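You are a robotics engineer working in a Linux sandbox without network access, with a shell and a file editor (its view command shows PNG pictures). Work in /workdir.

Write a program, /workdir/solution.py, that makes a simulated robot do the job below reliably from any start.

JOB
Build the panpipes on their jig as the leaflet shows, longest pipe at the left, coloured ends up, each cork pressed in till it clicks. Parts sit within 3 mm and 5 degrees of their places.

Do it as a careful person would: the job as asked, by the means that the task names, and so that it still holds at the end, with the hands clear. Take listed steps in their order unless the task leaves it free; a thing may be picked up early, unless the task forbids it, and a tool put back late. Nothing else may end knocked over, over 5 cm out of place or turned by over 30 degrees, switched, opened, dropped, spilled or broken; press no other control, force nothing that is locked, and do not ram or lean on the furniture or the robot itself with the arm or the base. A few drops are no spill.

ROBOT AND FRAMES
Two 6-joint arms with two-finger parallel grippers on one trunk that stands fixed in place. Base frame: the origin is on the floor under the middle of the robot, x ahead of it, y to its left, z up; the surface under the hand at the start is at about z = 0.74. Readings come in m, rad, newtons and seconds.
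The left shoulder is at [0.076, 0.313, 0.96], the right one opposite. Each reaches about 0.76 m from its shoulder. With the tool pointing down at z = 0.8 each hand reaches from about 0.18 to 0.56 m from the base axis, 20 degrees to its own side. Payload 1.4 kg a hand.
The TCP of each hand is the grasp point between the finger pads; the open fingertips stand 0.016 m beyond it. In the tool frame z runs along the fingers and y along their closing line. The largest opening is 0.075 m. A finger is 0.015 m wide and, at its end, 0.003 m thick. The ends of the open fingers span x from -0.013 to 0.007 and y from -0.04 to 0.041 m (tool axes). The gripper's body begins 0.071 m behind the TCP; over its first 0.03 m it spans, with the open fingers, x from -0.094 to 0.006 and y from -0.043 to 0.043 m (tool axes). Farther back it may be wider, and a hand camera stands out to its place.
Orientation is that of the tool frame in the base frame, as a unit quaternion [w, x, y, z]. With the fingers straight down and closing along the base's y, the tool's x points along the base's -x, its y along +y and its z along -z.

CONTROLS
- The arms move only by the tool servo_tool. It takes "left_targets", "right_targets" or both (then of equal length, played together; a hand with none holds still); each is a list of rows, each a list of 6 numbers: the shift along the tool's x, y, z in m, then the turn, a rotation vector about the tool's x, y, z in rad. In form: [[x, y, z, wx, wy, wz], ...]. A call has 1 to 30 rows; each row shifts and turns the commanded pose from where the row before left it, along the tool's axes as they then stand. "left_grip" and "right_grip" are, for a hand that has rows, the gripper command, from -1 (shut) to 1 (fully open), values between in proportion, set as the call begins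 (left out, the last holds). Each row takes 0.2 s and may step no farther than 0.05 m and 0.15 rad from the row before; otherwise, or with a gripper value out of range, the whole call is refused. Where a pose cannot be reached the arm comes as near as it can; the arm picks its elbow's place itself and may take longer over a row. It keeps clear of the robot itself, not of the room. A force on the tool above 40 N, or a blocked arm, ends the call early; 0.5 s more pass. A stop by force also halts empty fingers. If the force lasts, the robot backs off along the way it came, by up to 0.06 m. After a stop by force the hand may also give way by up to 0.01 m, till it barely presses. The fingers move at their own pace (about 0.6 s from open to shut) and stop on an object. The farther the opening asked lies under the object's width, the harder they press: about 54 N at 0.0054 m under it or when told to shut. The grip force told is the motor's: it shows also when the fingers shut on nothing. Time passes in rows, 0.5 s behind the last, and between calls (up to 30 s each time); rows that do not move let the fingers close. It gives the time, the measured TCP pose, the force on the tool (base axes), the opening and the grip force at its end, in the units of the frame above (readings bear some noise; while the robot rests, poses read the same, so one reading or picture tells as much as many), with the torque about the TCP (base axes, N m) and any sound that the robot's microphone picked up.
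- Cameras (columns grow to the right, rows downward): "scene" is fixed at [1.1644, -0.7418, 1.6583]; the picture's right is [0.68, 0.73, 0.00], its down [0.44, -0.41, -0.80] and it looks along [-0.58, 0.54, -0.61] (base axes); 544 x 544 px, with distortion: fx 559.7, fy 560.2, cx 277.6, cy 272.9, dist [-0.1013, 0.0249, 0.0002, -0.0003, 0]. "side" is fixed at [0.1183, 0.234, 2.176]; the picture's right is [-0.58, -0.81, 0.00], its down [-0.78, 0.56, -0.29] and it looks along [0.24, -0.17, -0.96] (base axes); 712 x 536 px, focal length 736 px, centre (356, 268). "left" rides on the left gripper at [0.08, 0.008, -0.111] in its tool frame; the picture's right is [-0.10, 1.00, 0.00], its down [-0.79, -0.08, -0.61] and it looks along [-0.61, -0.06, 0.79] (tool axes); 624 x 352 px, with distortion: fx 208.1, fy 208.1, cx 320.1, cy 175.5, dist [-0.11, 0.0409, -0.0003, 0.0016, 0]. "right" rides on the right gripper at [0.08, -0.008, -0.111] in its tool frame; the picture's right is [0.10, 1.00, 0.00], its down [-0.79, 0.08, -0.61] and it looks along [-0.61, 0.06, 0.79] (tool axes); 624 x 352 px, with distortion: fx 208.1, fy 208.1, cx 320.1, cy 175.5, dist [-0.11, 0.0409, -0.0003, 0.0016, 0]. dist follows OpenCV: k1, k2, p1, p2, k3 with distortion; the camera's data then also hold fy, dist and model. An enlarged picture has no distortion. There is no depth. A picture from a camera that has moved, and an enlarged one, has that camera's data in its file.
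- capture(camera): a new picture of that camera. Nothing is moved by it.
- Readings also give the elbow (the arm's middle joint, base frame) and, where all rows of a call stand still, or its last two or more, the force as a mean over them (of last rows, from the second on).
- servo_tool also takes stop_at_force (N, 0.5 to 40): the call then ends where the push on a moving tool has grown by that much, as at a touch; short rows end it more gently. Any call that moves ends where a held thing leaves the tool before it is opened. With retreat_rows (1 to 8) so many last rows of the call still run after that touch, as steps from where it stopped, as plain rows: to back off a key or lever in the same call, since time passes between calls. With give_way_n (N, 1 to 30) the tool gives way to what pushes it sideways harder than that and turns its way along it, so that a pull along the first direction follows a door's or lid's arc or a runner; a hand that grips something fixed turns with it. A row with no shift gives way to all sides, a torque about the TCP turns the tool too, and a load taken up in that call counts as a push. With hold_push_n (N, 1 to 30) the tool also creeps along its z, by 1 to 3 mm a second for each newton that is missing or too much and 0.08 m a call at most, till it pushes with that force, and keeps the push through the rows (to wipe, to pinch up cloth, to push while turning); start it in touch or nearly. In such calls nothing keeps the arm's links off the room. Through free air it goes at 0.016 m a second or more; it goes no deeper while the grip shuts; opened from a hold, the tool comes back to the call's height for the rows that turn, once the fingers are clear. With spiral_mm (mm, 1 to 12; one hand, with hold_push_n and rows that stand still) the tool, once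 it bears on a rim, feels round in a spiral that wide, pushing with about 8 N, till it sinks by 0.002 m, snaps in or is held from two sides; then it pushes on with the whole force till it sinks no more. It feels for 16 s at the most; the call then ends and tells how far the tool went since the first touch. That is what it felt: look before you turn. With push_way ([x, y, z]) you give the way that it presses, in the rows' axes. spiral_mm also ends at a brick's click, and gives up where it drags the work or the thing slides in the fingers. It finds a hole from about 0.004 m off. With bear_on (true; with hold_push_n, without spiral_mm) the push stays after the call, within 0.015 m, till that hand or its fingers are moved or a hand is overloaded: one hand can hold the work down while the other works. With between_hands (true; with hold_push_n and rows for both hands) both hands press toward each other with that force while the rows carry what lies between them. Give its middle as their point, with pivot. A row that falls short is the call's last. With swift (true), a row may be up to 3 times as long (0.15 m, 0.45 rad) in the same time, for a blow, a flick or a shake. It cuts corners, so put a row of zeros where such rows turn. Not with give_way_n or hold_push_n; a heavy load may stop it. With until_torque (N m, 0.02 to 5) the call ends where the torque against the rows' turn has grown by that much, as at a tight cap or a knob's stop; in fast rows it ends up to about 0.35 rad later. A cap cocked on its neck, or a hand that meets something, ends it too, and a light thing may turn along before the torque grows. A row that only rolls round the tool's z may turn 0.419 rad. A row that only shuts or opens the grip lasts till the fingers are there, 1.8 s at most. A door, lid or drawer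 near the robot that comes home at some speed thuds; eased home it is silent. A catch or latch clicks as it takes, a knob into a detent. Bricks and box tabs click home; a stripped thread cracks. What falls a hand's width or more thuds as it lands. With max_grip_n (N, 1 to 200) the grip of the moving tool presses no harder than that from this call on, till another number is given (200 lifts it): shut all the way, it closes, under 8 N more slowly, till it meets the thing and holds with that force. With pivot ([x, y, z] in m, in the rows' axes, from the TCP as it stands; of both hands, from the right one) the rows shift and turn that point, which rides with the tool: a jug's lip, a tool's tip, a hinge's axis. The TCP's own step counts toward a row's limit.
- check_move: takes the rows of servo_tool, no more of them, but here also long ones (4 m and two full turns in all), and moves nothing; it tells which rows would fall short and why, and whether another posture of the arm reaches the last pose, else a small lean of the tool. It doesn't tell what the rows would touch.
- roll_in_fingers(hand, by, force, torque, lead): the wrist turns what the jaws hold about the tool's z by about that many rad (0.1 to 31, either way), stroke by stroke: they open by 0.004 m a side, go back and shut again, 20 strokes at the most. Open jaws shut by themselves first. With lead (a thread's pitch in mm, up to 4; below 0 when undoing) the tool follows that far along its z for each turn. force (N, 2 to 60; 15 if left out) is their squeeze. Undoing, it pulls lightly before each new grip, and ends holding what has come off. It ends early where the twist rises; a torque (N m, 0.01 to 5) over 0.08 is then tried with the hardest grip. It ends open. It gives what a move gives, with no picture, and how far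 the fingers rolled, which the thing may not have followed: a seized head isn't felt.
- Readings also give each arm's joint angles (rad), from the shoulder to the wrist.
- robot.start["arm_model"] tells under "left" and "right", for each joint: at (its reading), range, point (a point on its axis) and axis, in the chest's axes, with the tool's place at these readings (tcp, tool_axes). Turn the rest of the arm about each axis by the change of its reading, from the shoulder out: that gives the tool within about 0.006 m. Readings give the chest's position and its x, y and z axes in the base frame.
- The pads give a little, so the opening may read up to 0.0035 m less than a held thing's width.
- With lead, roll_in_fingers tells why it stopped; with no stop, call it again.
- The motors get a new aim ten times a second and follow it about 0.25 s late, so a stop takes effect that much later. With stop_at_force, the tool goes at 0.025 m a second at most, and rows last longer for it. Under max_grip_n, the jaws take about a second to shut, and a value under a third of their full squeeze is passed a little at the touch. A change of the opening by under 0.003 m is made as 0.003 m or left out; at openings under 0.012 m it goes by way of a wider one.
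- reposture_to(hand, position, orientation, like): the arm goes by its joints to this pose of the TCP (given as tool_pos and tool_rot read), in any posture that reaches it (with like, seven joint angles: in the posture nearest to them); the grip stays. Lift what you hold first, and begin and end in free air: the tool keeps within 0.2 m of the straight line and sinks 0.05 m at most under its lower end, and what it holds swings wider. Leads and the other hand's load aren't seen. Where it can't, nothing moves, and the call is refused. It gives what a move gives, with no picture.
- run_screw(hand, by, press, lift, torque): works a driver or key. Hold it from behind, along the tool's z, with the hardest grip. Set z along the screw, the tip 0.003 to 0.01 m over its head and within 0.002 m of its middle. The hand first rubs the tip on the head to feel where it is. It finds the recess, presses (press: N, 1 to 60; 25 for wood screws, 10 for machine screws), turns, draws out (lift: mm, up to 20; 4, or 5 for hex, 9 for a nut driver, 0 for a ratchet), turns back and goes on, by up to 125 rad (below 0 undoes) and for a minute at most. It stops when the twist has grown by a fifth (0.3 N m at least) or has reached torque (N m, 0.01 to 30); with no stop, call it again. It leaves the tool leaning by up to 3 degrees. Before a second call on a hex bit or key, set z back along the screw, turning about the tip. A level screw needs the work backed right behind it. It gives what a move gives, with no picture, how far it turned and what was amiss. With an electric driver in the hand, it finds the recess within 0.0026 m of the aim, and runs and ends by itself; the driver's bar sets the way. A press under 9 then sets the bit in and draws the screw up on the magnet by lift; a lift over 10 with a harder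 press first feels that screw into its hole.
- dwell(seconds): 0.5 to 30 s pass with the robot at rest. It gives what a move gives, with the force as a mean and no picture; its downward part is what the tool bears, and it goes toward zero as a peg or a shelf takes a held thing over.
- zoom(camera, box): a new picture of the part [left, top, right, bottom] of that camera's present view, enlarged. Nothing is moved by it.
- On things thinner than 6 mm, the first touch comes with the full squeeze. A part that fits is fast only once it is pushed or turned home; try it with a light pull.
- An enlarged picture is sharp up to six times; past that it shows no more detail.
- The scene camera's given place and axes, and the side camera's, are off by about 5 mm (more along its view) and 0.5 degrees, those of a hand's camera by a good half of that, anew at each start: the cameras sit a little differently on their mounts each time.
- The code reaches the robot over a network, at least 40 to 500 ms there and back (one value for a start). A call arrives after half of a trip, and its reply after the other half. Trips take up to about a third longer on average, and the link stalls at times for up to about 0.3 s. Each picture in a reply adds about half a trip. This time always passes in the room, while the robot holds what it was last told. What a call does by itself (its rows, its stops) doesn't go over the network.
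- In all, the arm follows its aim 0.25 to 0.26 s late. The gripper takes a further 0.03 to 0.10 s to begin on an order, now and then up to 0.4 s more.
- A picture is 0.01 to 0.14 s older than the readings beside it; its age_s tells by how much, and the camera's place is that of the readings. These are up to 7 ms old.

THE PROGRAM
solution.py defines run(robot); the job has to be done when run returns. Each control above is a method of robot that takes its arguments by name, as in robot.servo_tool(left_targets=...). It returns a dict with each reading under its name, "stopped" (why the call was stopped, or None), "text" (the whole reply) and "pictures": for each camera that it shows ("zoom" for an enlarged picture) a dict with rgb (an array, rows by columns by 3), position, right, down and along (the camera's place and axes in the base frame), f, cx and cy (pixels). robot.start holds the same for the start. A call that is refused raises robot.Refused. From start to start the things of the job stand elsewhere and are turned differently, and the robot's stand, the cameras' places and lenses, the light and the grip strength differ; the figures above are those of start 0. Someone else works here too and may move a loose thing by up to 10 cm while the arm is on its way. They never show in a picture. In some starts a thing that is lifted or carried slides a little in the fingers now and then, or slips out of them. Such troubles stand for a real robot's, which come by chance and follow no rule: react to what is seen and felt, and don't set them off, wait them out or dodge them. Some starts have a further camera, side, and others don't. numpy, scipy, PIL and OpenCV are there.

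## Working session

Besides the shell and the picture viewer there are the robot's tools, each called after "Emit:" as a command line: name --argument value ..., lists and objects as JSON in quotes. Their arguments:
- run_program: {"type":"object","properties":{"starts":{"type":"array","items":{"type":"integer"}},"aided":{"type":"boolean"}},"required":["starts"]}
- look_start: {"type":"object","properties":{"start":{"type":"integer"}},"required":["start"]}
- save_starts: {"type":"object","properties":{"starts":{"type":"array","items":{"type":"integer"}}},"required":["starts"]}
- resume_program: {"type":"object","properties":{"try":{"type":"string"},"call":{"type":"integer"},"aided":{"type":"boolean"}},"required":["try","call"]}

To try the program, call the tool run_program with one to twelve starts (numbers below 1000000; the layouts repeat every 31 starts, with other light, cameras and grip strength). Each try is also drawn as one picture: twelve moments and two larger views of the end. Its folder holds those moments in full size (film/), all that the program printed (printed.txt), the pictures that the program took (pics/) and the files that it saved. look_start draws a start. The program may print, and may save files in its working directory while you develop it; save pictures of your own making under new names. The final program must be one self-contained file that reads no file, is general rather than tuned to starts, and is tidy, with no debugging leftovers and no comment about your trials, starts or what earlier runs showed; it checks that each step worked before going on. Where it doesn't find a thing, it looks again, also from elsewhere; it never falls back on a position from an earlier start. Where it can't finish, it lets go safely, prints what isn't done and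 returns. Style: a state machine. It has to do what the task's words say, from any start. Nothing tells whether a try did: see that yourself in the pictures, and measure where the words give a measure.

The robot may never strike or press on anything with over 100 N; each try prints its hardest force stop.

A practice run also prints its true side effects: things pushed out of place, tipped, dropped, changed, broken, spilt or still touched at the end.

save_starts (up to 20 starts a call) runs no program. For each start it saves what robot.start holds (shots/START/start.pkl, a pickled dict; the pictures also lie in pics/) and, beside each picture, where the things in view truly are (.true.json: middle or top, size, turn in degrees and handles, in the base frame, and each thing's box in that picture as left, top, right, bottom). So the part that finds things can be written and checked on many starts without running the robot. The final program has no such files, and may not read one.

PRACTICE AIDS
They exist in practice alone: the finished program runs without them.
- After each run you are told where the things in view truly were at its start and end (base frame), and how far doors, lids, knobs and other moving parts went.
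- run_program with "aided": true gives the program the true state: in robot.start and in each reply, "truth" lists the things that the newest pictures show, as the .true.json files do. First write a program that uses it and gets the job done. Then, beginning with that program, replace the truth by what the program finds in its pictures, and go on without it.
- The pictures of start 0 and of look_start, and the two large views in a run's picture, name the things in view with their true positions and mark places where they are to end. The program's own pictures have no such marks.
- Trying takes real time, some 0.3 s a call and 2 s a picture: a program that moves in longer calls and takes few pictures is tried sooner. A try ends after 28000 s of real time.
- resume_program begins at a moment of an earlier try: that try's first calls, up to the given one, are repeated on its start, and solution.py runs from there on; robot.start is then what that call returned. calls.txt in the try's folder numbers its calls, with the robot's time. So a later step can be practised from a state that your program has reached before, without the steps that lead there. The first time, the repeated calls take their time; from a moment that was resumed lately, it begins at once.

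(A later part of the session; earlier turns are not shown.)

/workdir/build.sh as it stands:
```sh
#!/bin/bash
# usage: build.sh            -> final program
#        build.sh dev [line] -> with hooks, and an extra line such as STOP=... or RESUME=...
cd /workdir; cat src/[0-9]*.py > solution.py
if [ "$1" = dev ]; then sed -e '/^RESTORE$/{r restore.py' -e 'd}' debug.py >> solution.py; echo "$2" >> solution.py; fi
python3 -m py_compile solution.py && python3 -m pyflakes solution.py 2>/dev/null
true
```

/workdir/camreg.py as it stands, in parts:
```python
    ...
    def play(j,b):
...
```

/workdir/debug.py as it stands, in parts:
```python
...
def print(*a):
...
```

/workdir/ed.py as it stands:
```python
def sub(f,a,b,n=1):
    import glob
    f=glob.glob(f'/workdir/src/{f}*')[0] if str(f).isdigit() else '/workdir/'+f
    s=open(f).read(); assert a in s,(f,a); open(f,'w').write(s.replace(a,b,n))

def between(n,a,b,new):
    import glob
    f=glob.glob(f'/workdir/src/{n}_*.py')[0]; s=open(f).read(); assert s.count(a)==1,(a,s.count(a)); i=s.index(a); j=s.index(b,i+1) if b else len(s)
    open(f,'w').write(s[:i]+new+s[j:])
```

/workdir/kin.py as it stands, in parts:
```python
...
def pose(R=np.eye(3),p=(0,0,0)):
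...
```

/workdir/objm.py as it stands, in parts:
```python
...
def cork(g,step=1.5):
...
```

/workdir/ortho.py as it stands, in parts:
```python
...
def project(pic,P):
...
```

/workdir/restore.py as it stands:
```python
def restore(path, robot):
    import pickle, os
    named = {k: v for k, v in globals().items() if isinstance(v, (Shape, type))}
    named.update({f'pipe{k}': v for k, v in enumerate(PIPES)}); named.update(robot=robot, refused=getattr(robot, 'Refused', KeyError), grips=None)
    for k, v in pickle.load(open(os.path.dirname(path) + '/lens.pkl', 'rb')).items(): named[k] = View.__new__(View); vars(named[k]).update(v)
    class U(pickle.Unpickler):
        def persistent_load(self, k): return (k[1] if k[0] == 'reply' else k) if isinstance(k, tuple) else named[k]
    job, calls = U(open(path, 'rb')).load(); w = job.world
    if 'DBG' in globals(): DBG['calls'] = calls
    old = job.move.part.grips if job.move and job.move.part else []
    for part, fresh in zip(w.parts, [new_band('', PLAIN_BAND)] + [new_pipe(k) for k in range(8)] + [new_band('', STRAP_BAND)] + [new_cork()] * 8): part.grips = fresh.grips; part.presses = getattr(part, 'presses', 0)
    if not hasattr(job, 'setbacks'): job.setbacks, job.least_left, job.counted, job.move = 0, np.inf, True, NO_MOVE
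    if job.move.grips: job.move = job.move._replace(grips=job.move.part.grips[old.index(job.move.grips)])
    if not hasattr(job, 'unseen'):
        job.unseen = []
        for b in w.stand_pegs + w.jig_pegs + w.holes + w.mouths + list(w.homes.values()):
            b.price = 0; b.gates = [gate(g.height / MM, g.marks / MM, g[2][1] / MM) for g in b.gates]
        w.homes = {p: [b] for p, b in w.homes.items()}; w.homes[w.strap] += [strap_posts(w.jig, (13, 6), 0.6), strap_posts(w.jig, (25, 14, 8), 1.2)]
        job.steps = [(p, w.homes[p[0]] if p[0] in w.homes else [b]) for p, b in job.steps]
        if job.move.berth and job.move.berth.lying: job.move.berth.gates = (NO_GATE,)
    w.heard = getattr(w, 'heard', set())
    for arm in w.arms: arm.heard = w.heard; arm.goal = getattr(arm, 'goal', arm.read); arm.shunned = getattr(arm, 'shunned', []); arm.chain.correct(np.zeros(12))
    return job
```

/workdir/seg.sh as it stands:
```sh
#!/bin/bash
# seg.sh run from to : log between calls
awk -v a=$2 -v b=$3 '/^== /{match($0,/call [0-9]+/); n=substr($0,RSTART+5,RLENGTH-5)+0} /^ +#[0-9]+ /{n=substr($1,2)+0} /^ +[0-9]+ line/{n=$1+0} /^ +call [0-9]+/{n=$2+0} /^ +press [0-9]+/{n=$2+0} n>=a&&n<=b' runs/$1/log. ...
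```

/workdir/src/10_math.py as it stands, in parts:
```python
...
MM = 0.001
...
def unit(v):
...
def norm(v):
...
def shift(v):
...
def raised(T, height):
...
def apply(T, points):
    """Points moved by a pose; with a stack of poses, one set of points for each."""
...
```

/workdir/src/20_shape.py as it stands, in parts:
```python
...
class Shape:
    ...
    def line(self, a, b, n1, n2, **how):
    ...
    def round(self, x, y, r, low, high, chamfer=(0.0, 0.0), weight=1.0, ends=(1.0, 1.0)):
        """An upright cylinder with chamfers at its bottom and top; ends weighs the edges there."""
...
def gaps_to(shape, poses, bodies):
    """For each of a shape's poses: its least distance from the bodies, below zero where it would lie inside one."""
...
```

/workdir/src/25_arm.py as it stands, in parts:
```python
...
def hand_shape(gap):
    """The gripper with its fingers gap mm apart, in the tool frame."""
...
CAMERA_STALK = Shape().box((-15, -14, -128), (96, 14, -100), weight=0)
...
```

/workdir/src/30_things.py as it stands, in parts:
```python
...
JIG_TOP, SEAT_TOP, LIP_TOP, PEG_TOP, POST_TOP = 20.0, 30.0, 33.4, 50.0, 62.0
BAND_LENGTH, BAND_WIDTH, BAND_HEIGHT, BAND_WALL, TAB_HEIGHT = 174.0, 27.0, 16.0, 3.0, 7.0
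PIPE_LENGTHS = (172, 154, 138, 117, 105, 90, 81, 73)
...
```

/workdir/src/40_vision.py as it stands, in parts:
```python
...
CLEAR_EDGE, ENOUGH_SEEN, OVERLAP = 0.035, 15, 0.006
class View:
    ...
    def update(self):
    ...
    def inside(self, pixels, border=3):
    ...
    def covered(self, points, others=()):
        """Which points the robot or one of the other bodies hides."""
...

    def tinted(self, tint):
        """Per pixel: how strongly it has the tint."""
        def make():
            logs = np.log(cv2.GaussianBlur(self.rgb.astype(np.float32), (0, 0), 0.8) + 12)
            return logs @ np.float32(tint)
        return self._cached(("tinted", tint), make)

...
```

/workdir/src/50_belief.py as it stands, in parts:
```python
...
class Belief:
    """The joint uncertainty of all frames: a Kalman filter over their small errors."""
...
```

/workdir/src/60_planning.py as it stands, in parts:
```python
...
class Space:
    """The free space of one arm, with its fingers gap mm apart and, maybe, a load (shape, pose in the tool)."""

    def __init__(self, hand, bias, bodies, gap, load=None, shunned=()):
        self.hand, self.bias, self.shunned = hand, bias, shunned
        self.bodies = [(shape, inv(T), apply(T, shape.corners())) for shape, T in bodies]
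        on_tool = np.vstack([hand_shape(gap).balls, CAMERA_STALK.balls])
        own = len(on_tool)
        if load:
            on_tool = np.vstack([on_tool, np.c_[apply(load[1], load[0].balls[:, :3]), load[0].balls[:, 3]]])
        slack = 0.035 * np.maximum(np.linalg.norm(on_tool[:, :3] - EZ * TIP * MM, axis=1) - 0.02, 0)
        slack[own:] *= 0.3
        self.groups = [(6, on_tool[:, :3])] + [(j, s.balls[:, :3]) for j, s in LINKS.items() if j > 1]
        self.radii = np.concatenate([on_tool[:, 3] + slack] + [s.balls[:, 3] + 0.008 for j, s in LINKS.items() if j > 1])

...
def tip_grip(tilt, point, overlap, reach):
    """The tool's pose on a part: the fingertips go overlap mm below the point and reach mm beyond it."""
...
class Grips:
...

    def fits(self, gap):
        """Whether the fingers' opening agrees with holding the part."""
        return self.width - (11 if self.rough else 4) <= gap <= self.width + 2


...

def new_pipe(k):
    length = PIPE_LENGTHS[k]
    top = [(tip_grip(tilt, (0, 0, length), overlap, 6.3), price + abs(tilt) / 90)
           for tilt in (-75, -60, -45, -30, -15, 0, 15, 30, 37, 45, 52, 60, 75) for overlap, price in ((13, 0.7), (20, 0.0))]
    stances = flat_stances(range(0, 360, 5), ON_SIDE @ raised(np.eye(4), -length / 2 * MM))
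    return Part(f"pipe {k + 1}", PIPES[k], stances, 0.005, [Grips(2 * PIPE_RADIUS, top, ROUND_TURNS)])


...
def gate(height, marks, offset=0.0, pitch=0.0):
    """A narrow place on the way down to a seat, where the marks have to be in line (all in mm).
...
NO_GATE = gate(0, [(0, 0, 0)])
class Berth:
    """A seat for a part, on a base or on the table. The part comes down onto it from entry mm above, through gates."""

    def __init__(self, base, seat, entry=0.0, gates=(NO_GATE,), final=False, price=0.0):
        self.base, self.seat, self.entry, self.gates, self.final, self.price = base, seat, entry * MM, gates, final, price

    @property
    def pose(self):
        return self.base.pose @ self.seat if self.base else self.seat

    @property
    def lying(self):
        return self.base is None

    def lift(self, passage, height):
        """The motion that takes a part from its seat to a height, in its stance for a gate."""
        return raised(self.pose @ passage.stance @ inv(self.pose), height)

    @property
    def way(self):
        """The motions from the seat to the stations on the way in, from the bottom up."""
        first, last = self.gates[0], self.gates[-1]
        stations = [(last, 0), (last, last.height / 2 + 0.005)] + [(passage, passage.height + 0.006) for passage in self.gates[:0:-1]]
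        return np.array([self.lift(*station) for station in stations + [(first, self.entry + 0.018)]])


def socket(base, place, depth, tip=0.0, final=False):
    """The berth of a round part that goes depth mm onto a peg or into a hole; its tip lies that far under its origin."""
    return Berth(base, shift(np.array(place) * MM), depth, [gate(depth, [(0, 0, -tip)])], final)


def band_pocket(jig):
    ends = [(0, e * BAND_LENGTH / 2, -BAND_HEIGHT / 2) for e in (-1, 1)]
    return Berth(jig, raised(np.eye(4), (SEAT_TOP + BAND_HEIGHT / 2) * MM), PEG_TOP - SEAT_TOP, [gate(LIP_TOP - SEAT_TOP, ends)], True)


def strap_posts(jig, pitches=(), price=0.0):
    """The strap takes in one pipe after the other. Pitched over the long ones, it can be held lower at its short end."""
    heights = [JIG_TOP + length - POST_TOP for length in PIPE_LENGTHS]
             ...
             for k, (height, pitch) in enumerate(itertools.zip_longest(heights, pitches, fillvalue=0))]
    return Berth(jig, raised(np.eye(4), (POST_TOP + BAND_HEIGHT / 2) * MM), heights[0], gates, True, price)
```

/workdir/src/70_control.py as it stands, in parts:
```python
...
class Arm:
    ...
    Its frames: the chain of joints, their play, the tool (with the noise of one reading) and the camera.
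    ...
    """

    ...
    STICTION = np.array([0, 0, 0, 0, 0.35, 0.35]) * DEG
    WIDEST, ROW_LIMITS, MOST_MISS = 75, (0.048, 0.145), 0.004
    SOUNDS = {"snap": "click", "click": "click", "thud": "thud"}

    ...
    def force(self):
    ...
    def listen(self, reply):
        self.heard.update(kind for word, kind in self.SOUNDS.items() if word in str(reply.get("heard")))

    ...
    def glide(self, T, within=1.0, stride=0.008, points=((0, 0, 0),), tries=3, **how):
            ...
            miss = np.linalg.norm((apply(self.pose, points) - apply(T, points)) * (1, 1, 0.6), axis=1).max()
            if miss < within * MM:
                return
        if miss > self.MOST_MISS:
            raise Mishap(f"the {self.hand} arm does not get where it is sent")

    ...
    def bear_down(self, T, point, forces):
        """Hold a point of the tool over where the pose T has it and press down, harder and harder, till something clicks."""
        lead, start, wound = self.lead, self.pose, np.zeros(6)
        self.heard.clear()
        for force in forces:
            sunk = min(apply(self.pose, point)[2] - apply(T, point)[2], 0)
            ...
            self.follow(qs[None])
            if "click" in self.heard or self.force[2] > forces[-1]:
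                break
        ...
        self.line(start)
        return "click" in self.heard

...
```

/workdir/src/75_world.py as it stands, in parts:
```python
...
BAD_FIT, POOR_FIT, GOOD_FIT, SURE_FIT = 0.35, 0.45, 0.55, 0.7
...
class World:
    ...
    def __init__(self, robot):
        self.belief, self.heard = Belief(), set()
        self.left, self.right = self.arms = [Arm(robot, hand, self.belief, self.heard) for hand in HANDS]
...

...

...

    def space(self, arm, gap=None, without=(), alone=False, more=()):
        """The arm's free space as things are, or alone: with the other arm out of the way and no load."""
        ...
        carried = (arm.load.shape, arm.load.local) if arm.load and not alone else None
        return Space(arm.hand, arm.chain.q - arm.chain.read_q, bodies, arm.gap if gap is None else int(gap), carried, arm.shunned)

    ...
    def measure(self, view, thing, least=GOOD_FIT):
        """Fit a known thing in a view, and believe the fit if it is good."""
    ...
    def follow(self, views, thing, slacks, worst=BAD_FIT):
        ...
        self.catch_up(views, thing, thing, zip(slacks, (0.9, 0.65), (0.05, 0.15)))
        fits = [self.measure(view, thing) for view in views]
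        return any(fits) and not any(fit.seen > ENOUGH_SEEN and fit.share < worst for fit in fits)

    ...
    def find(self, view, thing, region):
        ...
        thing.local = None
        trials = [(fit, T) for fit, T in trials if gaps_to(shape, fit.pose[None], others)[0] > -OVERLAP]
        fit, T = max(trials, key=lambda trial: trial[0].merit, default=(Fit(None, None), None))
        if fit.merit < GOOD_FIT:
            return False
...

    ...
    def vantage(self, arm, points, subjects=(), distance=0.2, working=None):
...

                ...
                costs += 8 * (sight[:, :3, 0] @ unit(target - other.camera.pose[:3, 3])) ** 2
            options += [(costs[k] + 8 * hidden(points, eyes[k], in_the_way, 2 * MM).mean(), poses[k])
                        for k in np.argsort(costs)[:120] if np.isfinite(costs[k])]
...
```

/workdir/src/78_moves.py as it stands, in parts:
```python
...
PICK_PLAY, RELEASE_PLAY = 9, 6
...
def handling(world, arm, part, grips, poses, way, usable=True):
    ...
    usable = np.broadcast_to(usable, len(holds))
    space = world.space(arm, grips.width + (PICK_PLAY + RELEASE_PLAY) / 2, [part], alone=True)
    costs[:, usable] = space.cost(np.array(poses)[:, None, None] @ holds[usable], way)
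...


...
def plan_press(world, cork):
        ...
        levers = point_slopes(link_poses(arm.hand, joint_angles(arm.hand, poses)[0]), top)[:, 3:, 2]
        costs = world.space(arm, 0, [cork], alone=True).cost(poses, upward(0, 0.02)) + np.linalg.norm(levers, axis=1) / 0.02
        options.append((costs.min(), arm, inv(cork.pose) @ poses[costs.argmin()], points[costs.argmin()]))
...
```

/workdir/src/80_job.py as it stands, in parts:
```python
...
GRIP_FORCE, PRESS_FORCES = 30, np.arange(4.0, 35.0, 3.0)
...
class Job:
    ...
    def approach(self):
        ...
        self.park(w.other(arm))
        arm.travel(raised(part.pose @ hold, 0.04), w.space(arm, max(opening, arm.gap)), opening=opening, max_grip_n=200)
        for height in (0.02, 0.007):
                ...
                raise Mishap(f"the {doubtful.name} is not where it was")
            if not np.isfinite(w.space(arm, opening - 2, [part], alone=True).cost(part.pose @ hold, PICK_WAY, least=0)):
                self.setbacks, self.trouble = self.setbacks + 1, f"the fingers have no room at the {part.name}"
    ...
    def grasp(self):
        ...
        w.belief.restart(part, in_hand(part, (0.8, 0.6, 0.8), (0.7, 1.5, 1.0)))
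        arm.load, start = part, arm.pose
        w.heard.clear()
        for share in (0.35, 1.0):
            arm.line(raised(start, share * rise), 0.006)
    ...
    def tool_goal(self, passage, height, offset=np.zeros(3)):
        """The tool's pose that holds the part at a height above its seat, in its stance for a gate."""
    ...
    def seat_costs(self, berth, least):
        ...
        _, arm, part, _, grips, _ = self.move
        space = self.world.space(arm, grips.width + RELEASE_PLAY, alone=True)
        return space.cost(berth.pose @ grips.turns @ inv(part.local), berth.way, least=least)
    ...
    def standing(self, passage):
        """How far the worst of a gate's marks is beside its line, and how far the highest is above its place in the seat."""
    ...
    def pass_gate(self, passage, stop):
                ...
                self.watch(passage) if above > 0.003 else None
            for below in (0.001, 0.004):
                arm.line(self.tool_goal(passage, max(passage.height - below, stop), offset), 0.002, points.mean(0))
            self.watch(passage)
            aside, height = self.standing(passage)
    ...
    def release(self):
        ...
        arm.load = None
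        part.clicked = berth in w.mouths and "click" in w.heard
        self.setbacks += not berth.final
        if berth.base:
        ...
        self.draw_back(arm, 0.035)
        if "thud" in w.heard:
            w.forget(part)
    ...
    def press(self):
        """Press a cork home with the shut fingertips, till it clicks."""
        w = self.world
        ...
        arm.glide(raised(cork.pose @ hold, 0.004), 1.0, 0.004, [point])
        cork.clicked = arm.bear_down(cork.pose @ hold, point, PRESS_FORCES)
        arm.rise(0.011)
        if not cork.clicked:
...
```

View /workdir/v/ov.png

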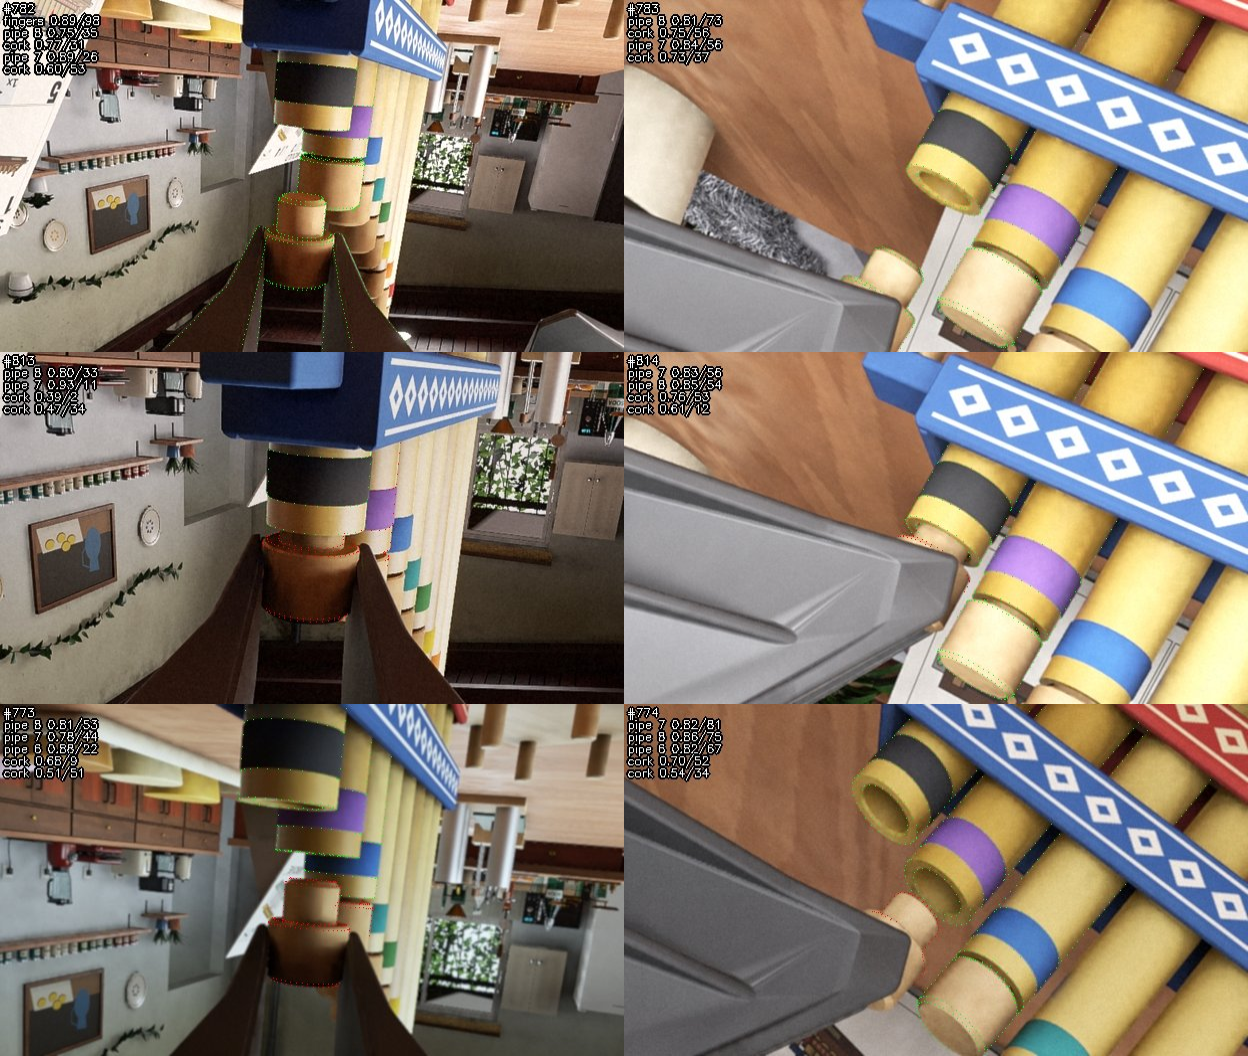

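```bash
cd /workdir && ./seg.sh 030_start34 28 48 130 | grep -v "#.* jig"; ./seg.sh 030_start38 708 720 130 | grep -v "#.* jig\|pipe [0-9] [01]" | tail -14;  ./seg.sh 030_start44 712 728 130 | grep -v "#.* jig\|pipe [0-9] [01]\|line" | tail -22
```

```text
 #31 plain band 0.94/296 [0.0 0.1 -0.2 0.2 0.1 -0.0]
 #32 plain band 0.88/354 [0.0 -1.5 1.2 -0.2 0.1 -0.2]
 gate 3: part vs seat [-9.2 6.1 24.7 -9.2 6. 28.4] turn [1.24 0.74 0.03]
 holding h-92/t14 watcher at [ 273. -100.7 862.2]
== insert (call 32, 78s)
 33 line h=9.4 err [-7.1 3.4 8.8] turn [0.96 1.52 0.21] F [-1.5 0.7 16.1] gap 26
 34 line h=9.4 err [-7.1 3.5 7.1] turn [0.89 1.6 0.2 ] F [-6.7 2.4 22.3] gap 26
 35 line h=9.4 err [ 4.3 -2.8 -9.4] turn [-0.37 -0.71 0.37] F [-3.2 0.8 1.7] gap 26
!! MISHAP the left arm does not get where it is sent
== recover (call 35, 87s)
== carry (call 36, 91s)
 #40 plain band 0.93/296 [0.1 -0.2 -0.5 -0.1 -0.0 -0.1]
 #41 plain band 0.97/384 [-0.4 -0.7 0.2 -0.3 -0.4 -0.0]
 gate 3: part vs seat [ 2.5 -1.1 36.4 2.2 -1. 36.1] turn [-0.1 -0.19 0.11]
 holding h-92/t15 watcher at [235.5 70.7 825.7]
== insert (call 41, 106s)
 42 line h=9.4 err [ 1.2 -0.5 1.4] turn [-0.16 -0.22 0.08] F [ 0.8 -0.6 1.6] gap 26
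 43 line h=9.4 err [ 0.3 0.1 -0.2] turn [-0.08 -0.15 0.12] F [-0.3 0.2 0.3] gap 26
 #44 plain band 0.92/285 [0.1 0.1 -0.3 -0.1 0.0 -0.1]
 #45 plain band 0.97/363 [-0.4 -0.1 0.1 0.0 -0.0 -0.1]
 gate 3: part vs seat [-0. 0.4 9.1 -0.5 0.4 9.3] turn [ 0.07 -0.09 0.14]
 46 line h=5.9 err [0.3 0.1 0.7] turn [ 0.06 -0.1 0.18] F [-0.4 0. 1.4] gap 26
 47 line h=2.4 err [ 0.5 -0.2 -0. ] turn [-0.04 -0.18 0.14] F [0.4 0.2 1.6] gap 26
 48 line h=-0.6 err [0. 0.1 0.4] turn [-0.04 -0.18 0.12] F [ 2.4 -1.8 4.3] gap 26
== recover (call 715, 1246s)
== choose (call 715, 1246s)
== search (call 715, 1246s)
 #717 cork block 0.98/210 [0.5 0.2 0.1 -0.0 -0.0 0.0]
 #717 pipe stand 0.50/23 BAD [1.0 0.1 0.4 -0.0 -0.1 -0.0]
 #717 find cork 0.92/34 
 at [549.3 -60. 749. ] yaw -71 0.2s
== choose (call 717, 1251s)
## cork at [549.3 -60. 749. ] cost 6.9 right w25 h4/t16 -> table [306. 158.6 749. ] DETOUR
== approach (call 717, 1252s)
 #719 cork block 0.93/26 [0.4 0.3 -0.3 -0.0 0.0 0.1]
 #719 cork 0.66/46 [0.1 1.9 1.2 5.3 0.2 0.1]
 follow cork True [0.1 2.2 1.1 5.1 0.0 0.0]
 720 line err [1.4 1. 1.9] turn [-0.07 0.05 -0.22] F [-5.4 -2. 0. ] gap 34
 #718 cork 0.70/58 [-0.2 -0.0 0.0 0.1 0.3 0.1]
 follow cork True [-4.1 1.0 0.1 0.7 4.9 -0.1]
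== carry (call 718, 1342s)
 #721 cork 0.84/47 [0.1 -0.0 -0.1 0.3 -0.1 0.0]
 #722 cork 0.68/51 [0.2 -0.3 -0.1 0.6 -0.8 -0.0]
 #721 cork 0.66/61 [-0.1 -0.0 -0.1 0.5 -0.1 -0.1]
 #722 cork 0.60/47 [0.1 0.0 0.1 -0.2 -0.0 0.4]
 follow cork True [8.1 -1.1 0.2 -0.8 -3.0 -0.2]
 gate 9: part vs seat [-1.8 -7.5 28. ] turn [-2.27 2.04 -0.38]
!! MISHAP the cork has slid in the fingers
== recover (call 722, 1357s)
== carry (call 723, 1360s)
 #727 cork 0.76/33 [0.0 0.1 -0.2 -0.1 0.1 0.0]
 #728 cork 0.76/58 [-0.0 0.0 0.1 0.5 -0.1 -0.0]
 #727 cork 0.66/46 [-0.1 -0.0 -0.0 -0.0 0.5 -0.1]
 #728 cork 0.80/48 [0.9 -0.2 0.3 -0.4 -0.5 0.6]
 gate 9: part vs seat [-1.9 0.3 27.2] turn [-0.02 0.71 0.36]
 holding h89/t63 watcher at [280.6 109.4 887.4]
== insert (call 728, 1379s)
```

```bash
cd /workdir && export OMP_NUM_THREADS=1 && cat > e2.py <<'EOF'
from ed import *
sub(60, '''    """The free space of one arm, with its fingers gap mm apart and, maybe, a load (shape, pose in the tool)."""

    def __init__(self, hand, bias, bodies, gap, load=None, shunned=()):''', '''    """The free space of one arm, with its fingers at each of the gaps (mm) and, maybe, a load (shape, pose in the tool)."""

    def __init__(self, hand, bias, bodies, gaps, load=None, shunned=()):''')
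sub(60, '''        on_tool = np.vstack([hand_shape(gap).balls, CAMERA_STALK.balls])
''', '''        on_tool = np.unique(np.vstack([hand_shape(int(gap)).balls for gap in gaps] + [CAMERA_STALK.balls]), axis=0)
''')
sub(75, '''    def space(self, arm, gap=None, without=(), alone=False, more=()):''', '''    def space(self, arm, gaps=(), without=(), alone=False, more=()):''')
sub(75, '''arm.gap if gap is None else int(gap), carried''', '''gaps or [arm.gap], carried''')
sub(60, '''    def fits(self, gap):
''', '''    def gaps(self, play):
        """The openings at which the fingers need room: shut on the part, and opened by the play."""
        return self.width - 2, self.width + play

    def fits(self, gap):
''')
sub(78, 'world.space(arm, grips.width + (PICK_PLAY + RELEASE_PLAY) / 2, [part], alone=True)', 'world.space(arm, grips.gaps((PICK_PLAY + RELEASE_PLAY) / 2), [part], alone=True)')
sub(78, 'world.space(arm, 0, [cork], alone=True)', 'world.space(arm, [0], [cork], alone=True)')
sub(80, 'w.space(arm, max(opening, arm.gap))', 'w.space(arm, (opening, arm.gap))')
sub(80, 'w.space(arm, opening - 2, [part], alone=True)', 'w.space(arm, [opening - 2], [part], alone=True)')
sub(80, 'self.world.space(arm, grips.width + RELEASE_PLAY, alone=True)', 'self.world.space(arm, grips.gaps(RELEASE_PLAY), alone=True)')
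# glide
sub(70, '''            if miss < within * MM:
                return
''', '''            if miss < within * MM or miss > self.MOST_MISS and norm(self.force) > self.FREE_FORCE:
                break
''')
sub(70, 'WIDEST, ROW_LIMITS, MOST_MISS = 75, (0.048, 0.145), 0.004', 'WIDEST, ROW_LIMITS, MOST_MISS, FREE_FORCE = 75, (0.048, 0.145), 0.004, 15.0')
# sounds
sub(75, 'Belief(), set()', 'Belief(), collections.Counter()')
sub(70, '''        lead, start, wound = self.lead, self.pose, np.zeros(6)
        self.heard.clear()
''', '''        lead, start, wound, clicks = self.lead, self.pose, np.zeros(6), self.heard["click"]
''')
sub(70, '''            if "click" in self.heard or self.force[2] > forces[-1]:''', '''            if self.heard["click"] > clicks or self.force[2] > forces[-1]:''')
sub(70, '''        return "click" in self.heard''', '''        return self.heard["click"] > clicks''')
sub(70, '''self.heard.update(kind for word, kind in self.SOUNDS.items() if word in str(reply.get("heard")))''', '''self.heard.update({kind for word, kind in self.SOUNDS.items() if word in str(reply.get("heard"))})''')
sub(80, '''        arm.load, start = part, arm.pose
        w.heard.clear()
''', '''        arm.load, start, w.heard["thud"] = part, arm.pose, 0
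''')
sub(80, '''        part.clicked = berth in w.mouths and "click" in w.heard
''', '')
sub(80, '''        if "thud" in w.heard:''', '''        if w.heard["thud"]:''')
sub(80, '''        cork.clicked = arm.bear_down(cork.pose @ hold, point, PRESS_FORCES)
''', '''        clicked_before = cork.presses > 1 and w.heard["click"] > sum(each.clicked for each in w.corks)
        cork.clicked = arm.bear_down(cork.pose @ hold, point, PRESS_FORCES) or clicked_before
''')
sub(80, '''        """Press a cork home with the shut fingertips, till it clicks."""''', '''        """Press a cork home with the shut fingertips, till it clicks; one that stays silent may have clicked on going in."""''')
# pipe grips
sub(60, '''def new_pipe(k):
    length = PIPE_LENGTHS[k]
    top = [(tip_grip(tilt, (0, 0, length), overlap, 6.3), price + abs(tilt) / 90)
           for tilt in (-75, -60, -45, -30, -15, 0, 15, 30, 37, 45, 52, 60, 75) for overlap, price in ((13, 0.7), (20, 0.0))]
''', '''def new_pipe(k):
    """A pipe. Grips are dear in which the hand's camera looks down its bore, and so can't see its lower end."""
    length = PIPE_LENGTHS[k]
    top = [(tip_grip(tilt, (0, 0, length), overlap, 6.3), price + abs(tilt) / 90 + 2.5 * (25 < tilt < 40))
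           for tilt in (-75, -60, -45, -30, -15, 0, 12, 21, 30, 37, 45, 52, 60, 75) for overlap, price in ((13, 0.7), (20, 0.0))]
''')
sub(75, '''            options += [(costs[k]''', '''            for T in arm.shunned:
                costs += 2 * np.maximum(sight[:, :3, 0] @ unit(target - (T @ arm.camera.local)[:3, 3]), 0) ** 8
            options += [(costs[k]''')
sub(75, '''        trials = [(fit, T) for fit, T in trials if gaps_to(shape, fit.pose[None], others)[0] > -OVERLAP]
''', '''        trials = [(fit, T) for fit, T in trials if gaps_to(shape, fit.pose[None], others)[0] > -OVERLAP
                  and view.shows(apply(fit.pose, shape.edges[:, :3]), others).mean() > 0.3]
''')
sub(40, '''    def tinted(self, tint):''', '''    def shows(self, points, others):
        return self.inside(self.project(points)) & ~self.covered(points, others)

    def tinted(self, tint):''')
sub(75, '''        fits = [self.measure(view, thing) for view in views]''', '''        fits = [self.measure(view, thing, POOR_FIT) for view in views]''')
sub(80, '''            for below in (0.001, 0.004):
                arm.line(self.tool_goal(passage, max(passage.height - below, stop), offset), 0.002, points.mean(0))
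''', '''            for below in (0.001, 0.004, 0.0055):
                if self.standing(passage)[1] > passage.height - 0.0028:
                    arm.line(self.tool_goal(passage, max(passage.height - below, stop), offset), 0.002, points.mean(0))
''')
sub(60, '''    return Berth(jig, raised(np.eye(4), (SEAT_TOP + BAND_HEIGHT / 2) * MM), PEG_TOP - SEAT_TOP, [gate(LIP_TOP - SEAT_TOP, ends)], True)
''', '''    gates = [gate(top - SEAT_TOP, ends) for top in (PEG_TOP, LIP_TOP)]
    return Berth(jig, raised(np.eye(4), (SEAT_TOP + BAND_HEIGHT / 2) * MM), gates, True)
''')
# entry is always the first gate's height
sub(60, '''    """A seat for a part, on a base or on the table. The part comes down onto it from entry mm above, through gates."""

    def __init__(self, base, seat, entry=0.0, gates=(NO_GATE,), final=False, price=0.0):
        self.base, self.seat, self.entry, self.gates, self.final, self.price = base, seat, entry * MM, gates, final, price
''', '''    """A seat for a part, on a base or on the table. The part comes down onto it through gates."""

    def __init__(self, base, seat, gates=(NO_GATE,), final=False, price=0.0):
        self.base, self.seat, self.entry, self.gates, self.final, self.price = base, seat, gates[0].height, gates, final, price
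''')
sub(60, 'shift(np.array(place) * MM), depth, [gate', 'shift(np.array(place) * MM), [gate')
sub(60, ' * MM), heights[0], gates, True, price)', ' * MM), gates, True, price)')
EOF
python3 e2.py && ./build.sh && cat plantest.py && cat scenes.py | head -60
python3 - <<'EOF'
import pickle,glob,numpy as np
for d in sorted(glob.glob('/workdir/runs/030*')):
    L=pickle.load(open(d+'/log.pkl','rb'))
    f=np.array([np.linalg.norm(r['force']) for r in L if r['state']=='approach'])
    print(d[-7:], np.percentile(f,[50,90,99,100]).round(1))
EOF
```

```text
from scenes import *
if __name__=='__main__':
  corder=[int(c) for c in sys.argv[3]]
  for s in range(int(sys.argv[1]),int(sys.argv[2])):
    t0=time.time(); job=fixed_scene(s); w=job.world; out=[]; n=sum(c.known for c in w.corks)
    steps=[(p,b,p[0].name[:6].replace(' ','')) for p,b in job.steps[:10]]+[(w.corks,[w.mouths[k]],f'c{k}') for k in (corder if n==8 else corder[:n//2]+corder[n//2-n:])]
    legs=0
    if sys.argv[3]=='0': steps=steps[:10]
    for parts,berth,name in steps:
        for leg in range(4):
            loose=[p for p in parts if p.known and not p.placed]
            m=plan_move(w,loose,berth)
            if not np.isfinite(m.cost):
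                out.append(f'{name}:NONE@{np.round(loose[0].middle[:2],2)}'); w.seat(loose[0],berth[0]); break
            legs+=1
            if m.berth.price: out.append(f'PITCH{m.berth.price}')
            if m.cost>(3.5 if m.berth.final else 7) or leg>1 or len(sys.argv)>4: out.append(f"{name}:{m.cost:.1f}{m.arm.hand[0]}{m.grips.width:.0f}{desc(m.part.pose@m.hold)}"+('' if m.berth.final else '>'+(m.berth.base.name[:4] if m.berth.base else 'T')))
            if m.berth.base: w.seat(m.part,m.berth)
            else: w.put_on_table(m.part,m.berth.seat)
            if m.berth.final: break
    print(s,f'{time.time()-t0:.0f}s +{legs-len(steps)}',' '.join(out),flush=True)
from dev import *
class R: pass
def survey_run(s): return f'/workdir/runs/{17 if s==0 else 18 if s<13 else 20 if s<22 else 21:03d}_start{s}'
def scene(s):
    job=restore(sorted(glob.glob(survey_run(s)+'/ck*.pkl'))[-1],R()); return job
def truth(s): return list({json.dumps(t['centre']):t for c in glob.glob(f'/workdir/shots/{s}/pics/*.true.json') for t in json.load(open(c))['things']}.values())
def desc(T): return f"h{yaw_of(np.cross(T[:3,1],EZ))/DEG:.0f}/t{np.arccos(np.clip(-T[2,2],-1,1))/DEG:.0f}"
def fixed_scene(s):
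    """survey scene, with wrong finds put right from the truth"""
    job=scene(s); w=job.world; tr=truth(s)
    if s==20: w.put_on_table(w.strap,flat_pose(0.322,-0.055,0.748,(-107+90)*DEG))
    if not w.leaflet.known: w.put_on_table(w.leaflet,flat_pose({17:.80,18:.75,27:.70,29:.73}[s],0.08,TABLE,0)@spins(EY,LEAFLET_LEAN))
    for k,c in enumerate(w.corks):
        if c.known and any(d.known and norm(d.middle-c.middle)<0.017 for d in w.corks[:k]) or c.known and c.berth is None and BLOCK.distance(apply(inv(w.block.pose),c.middle[None]))[0]<0.006: w.forget(c)
    for t in tr:
        if 'cork' in t['name'] and t['tilt']>45 and min(norm(c.middle-t['centre']) for c in w.corks if c.known)>0.028:
            free=[c for c in w.corks if not c.known]
            if free: w.put_on_table(free[0],flat_pose(*t['centre'][:2],TABLE,t['yaw']*DEG)@ON_SIDE)
    return job
start34 [1.8 4.  8.1 8.7]
start36 [ 2.   4.8  7.8 10.5]
start38 [2.  5.5 6.7 7.1]
start44 [ 1.9  5.2 11.6 12.4]
start48 [2.2 5.1 8.7 9.4]
start51 [2.1 4.2 5.8 6. ]
start53 [ 2.1  4.9 10.  10.5]
start60 [2.1 4.9 7.7 9.1]
```

```bash
cd /workdir && export OMP_NUM_THREADS=1 && sed -i "s/if m.cost>(3.5 if m.berth.final else 7)/if m.cost>(2.3 if name[0]=='p' else 3.5 if m.berth.final else 7)/" plantest.py && (python3 plantest.py 0 16 01234567 > pt_a.txt 2>&1 &) ; timeout 560 python3 plantest.py 16 31 01234567 > pt_b.txt 2>&1; cat pt_a.txt pt_b.txt
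```

```text
0 16s +4 
1 11s +5 
2 6s +3 
3 17s +4 PITCH0.6
4 10s +2 
5 11s +3 
6 9s +3 c5:3.6r18h-87/t30
7 11s +4 plain:3.0l27h-58/t50>T
8 11s +3 plain:3.9l3h-9/t45>T c6:7.2r25h3/t36>T c7:7.1l25h-89/t48>T
9 20s +3 PITCH0.6 c3:4.6l18h-82/t46 c4:4.5l18h55/t31 c6:7.8r25h8/t37>T c7:NONE@[0.52 0.05]
10 8s +2 c5:3.6r18h39/t0
11 14s +2 c5:3.6r18h-21/t41
16 5s +2 
17 8s +5 pipe6:3.7l18h106/t30 pipe8:3.3l18h116/t45>T c2:4.3l18h38/t41 c7:7.9r25h84/t26>T
18 7s +5 plain:3.7l3h-14/t51>T pipe8:2.7l18h-29/t0>pipe c5:4.0r18h-78/t31
19 9s +1 
20 20s +1 pipe8:2.7l18h52/t0>pipe c5:4.0r18h123/t31 c6:7.9r25h67/t37>T c7:NONE@[ 0.42 -0.07]
21 11s +3 c6:7.2r25h96/t12>T c7:8.4r25h5/t16>T
22 8s +3 c4:4.1r18h-9/t0
23 5s +4 plain:5.8l3h64/t46>T
24 9s +2 c5:4.0r18h-79/t31
25 13s +3 c4:3.5r18h93/t41 c5:4.0r18h-88/t31
26 5s +1 c6:3.5r18h93/t41
27 16s +4 pipe8:2.6l18h-1/t12
28 13s +5 c7:7.3r25h81/t16>T
29 13s +4 c3:3.9r18h-57/t0 c7:8.3r25h-95/t22>T
30 4s +2 pipe8:2.7l18h-15/t12
```

```bash
cd /workdir && sleep 20; tail -4 pt_a.txt; sed -i "s/w.heard = getattr(w, 'heard', set())/w.heard = collections.Counter(getattr(w, 'heard', ()))/" restore.py && ./build.sh dev
```

```text
11 14s +2 c5:3.6r18h-21/t41
12 11s +4 
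13 5s +3 PITCH0.6 c5:3.7r18h17/t45
14 4s +2 c6:3.8r18h143/t25
```

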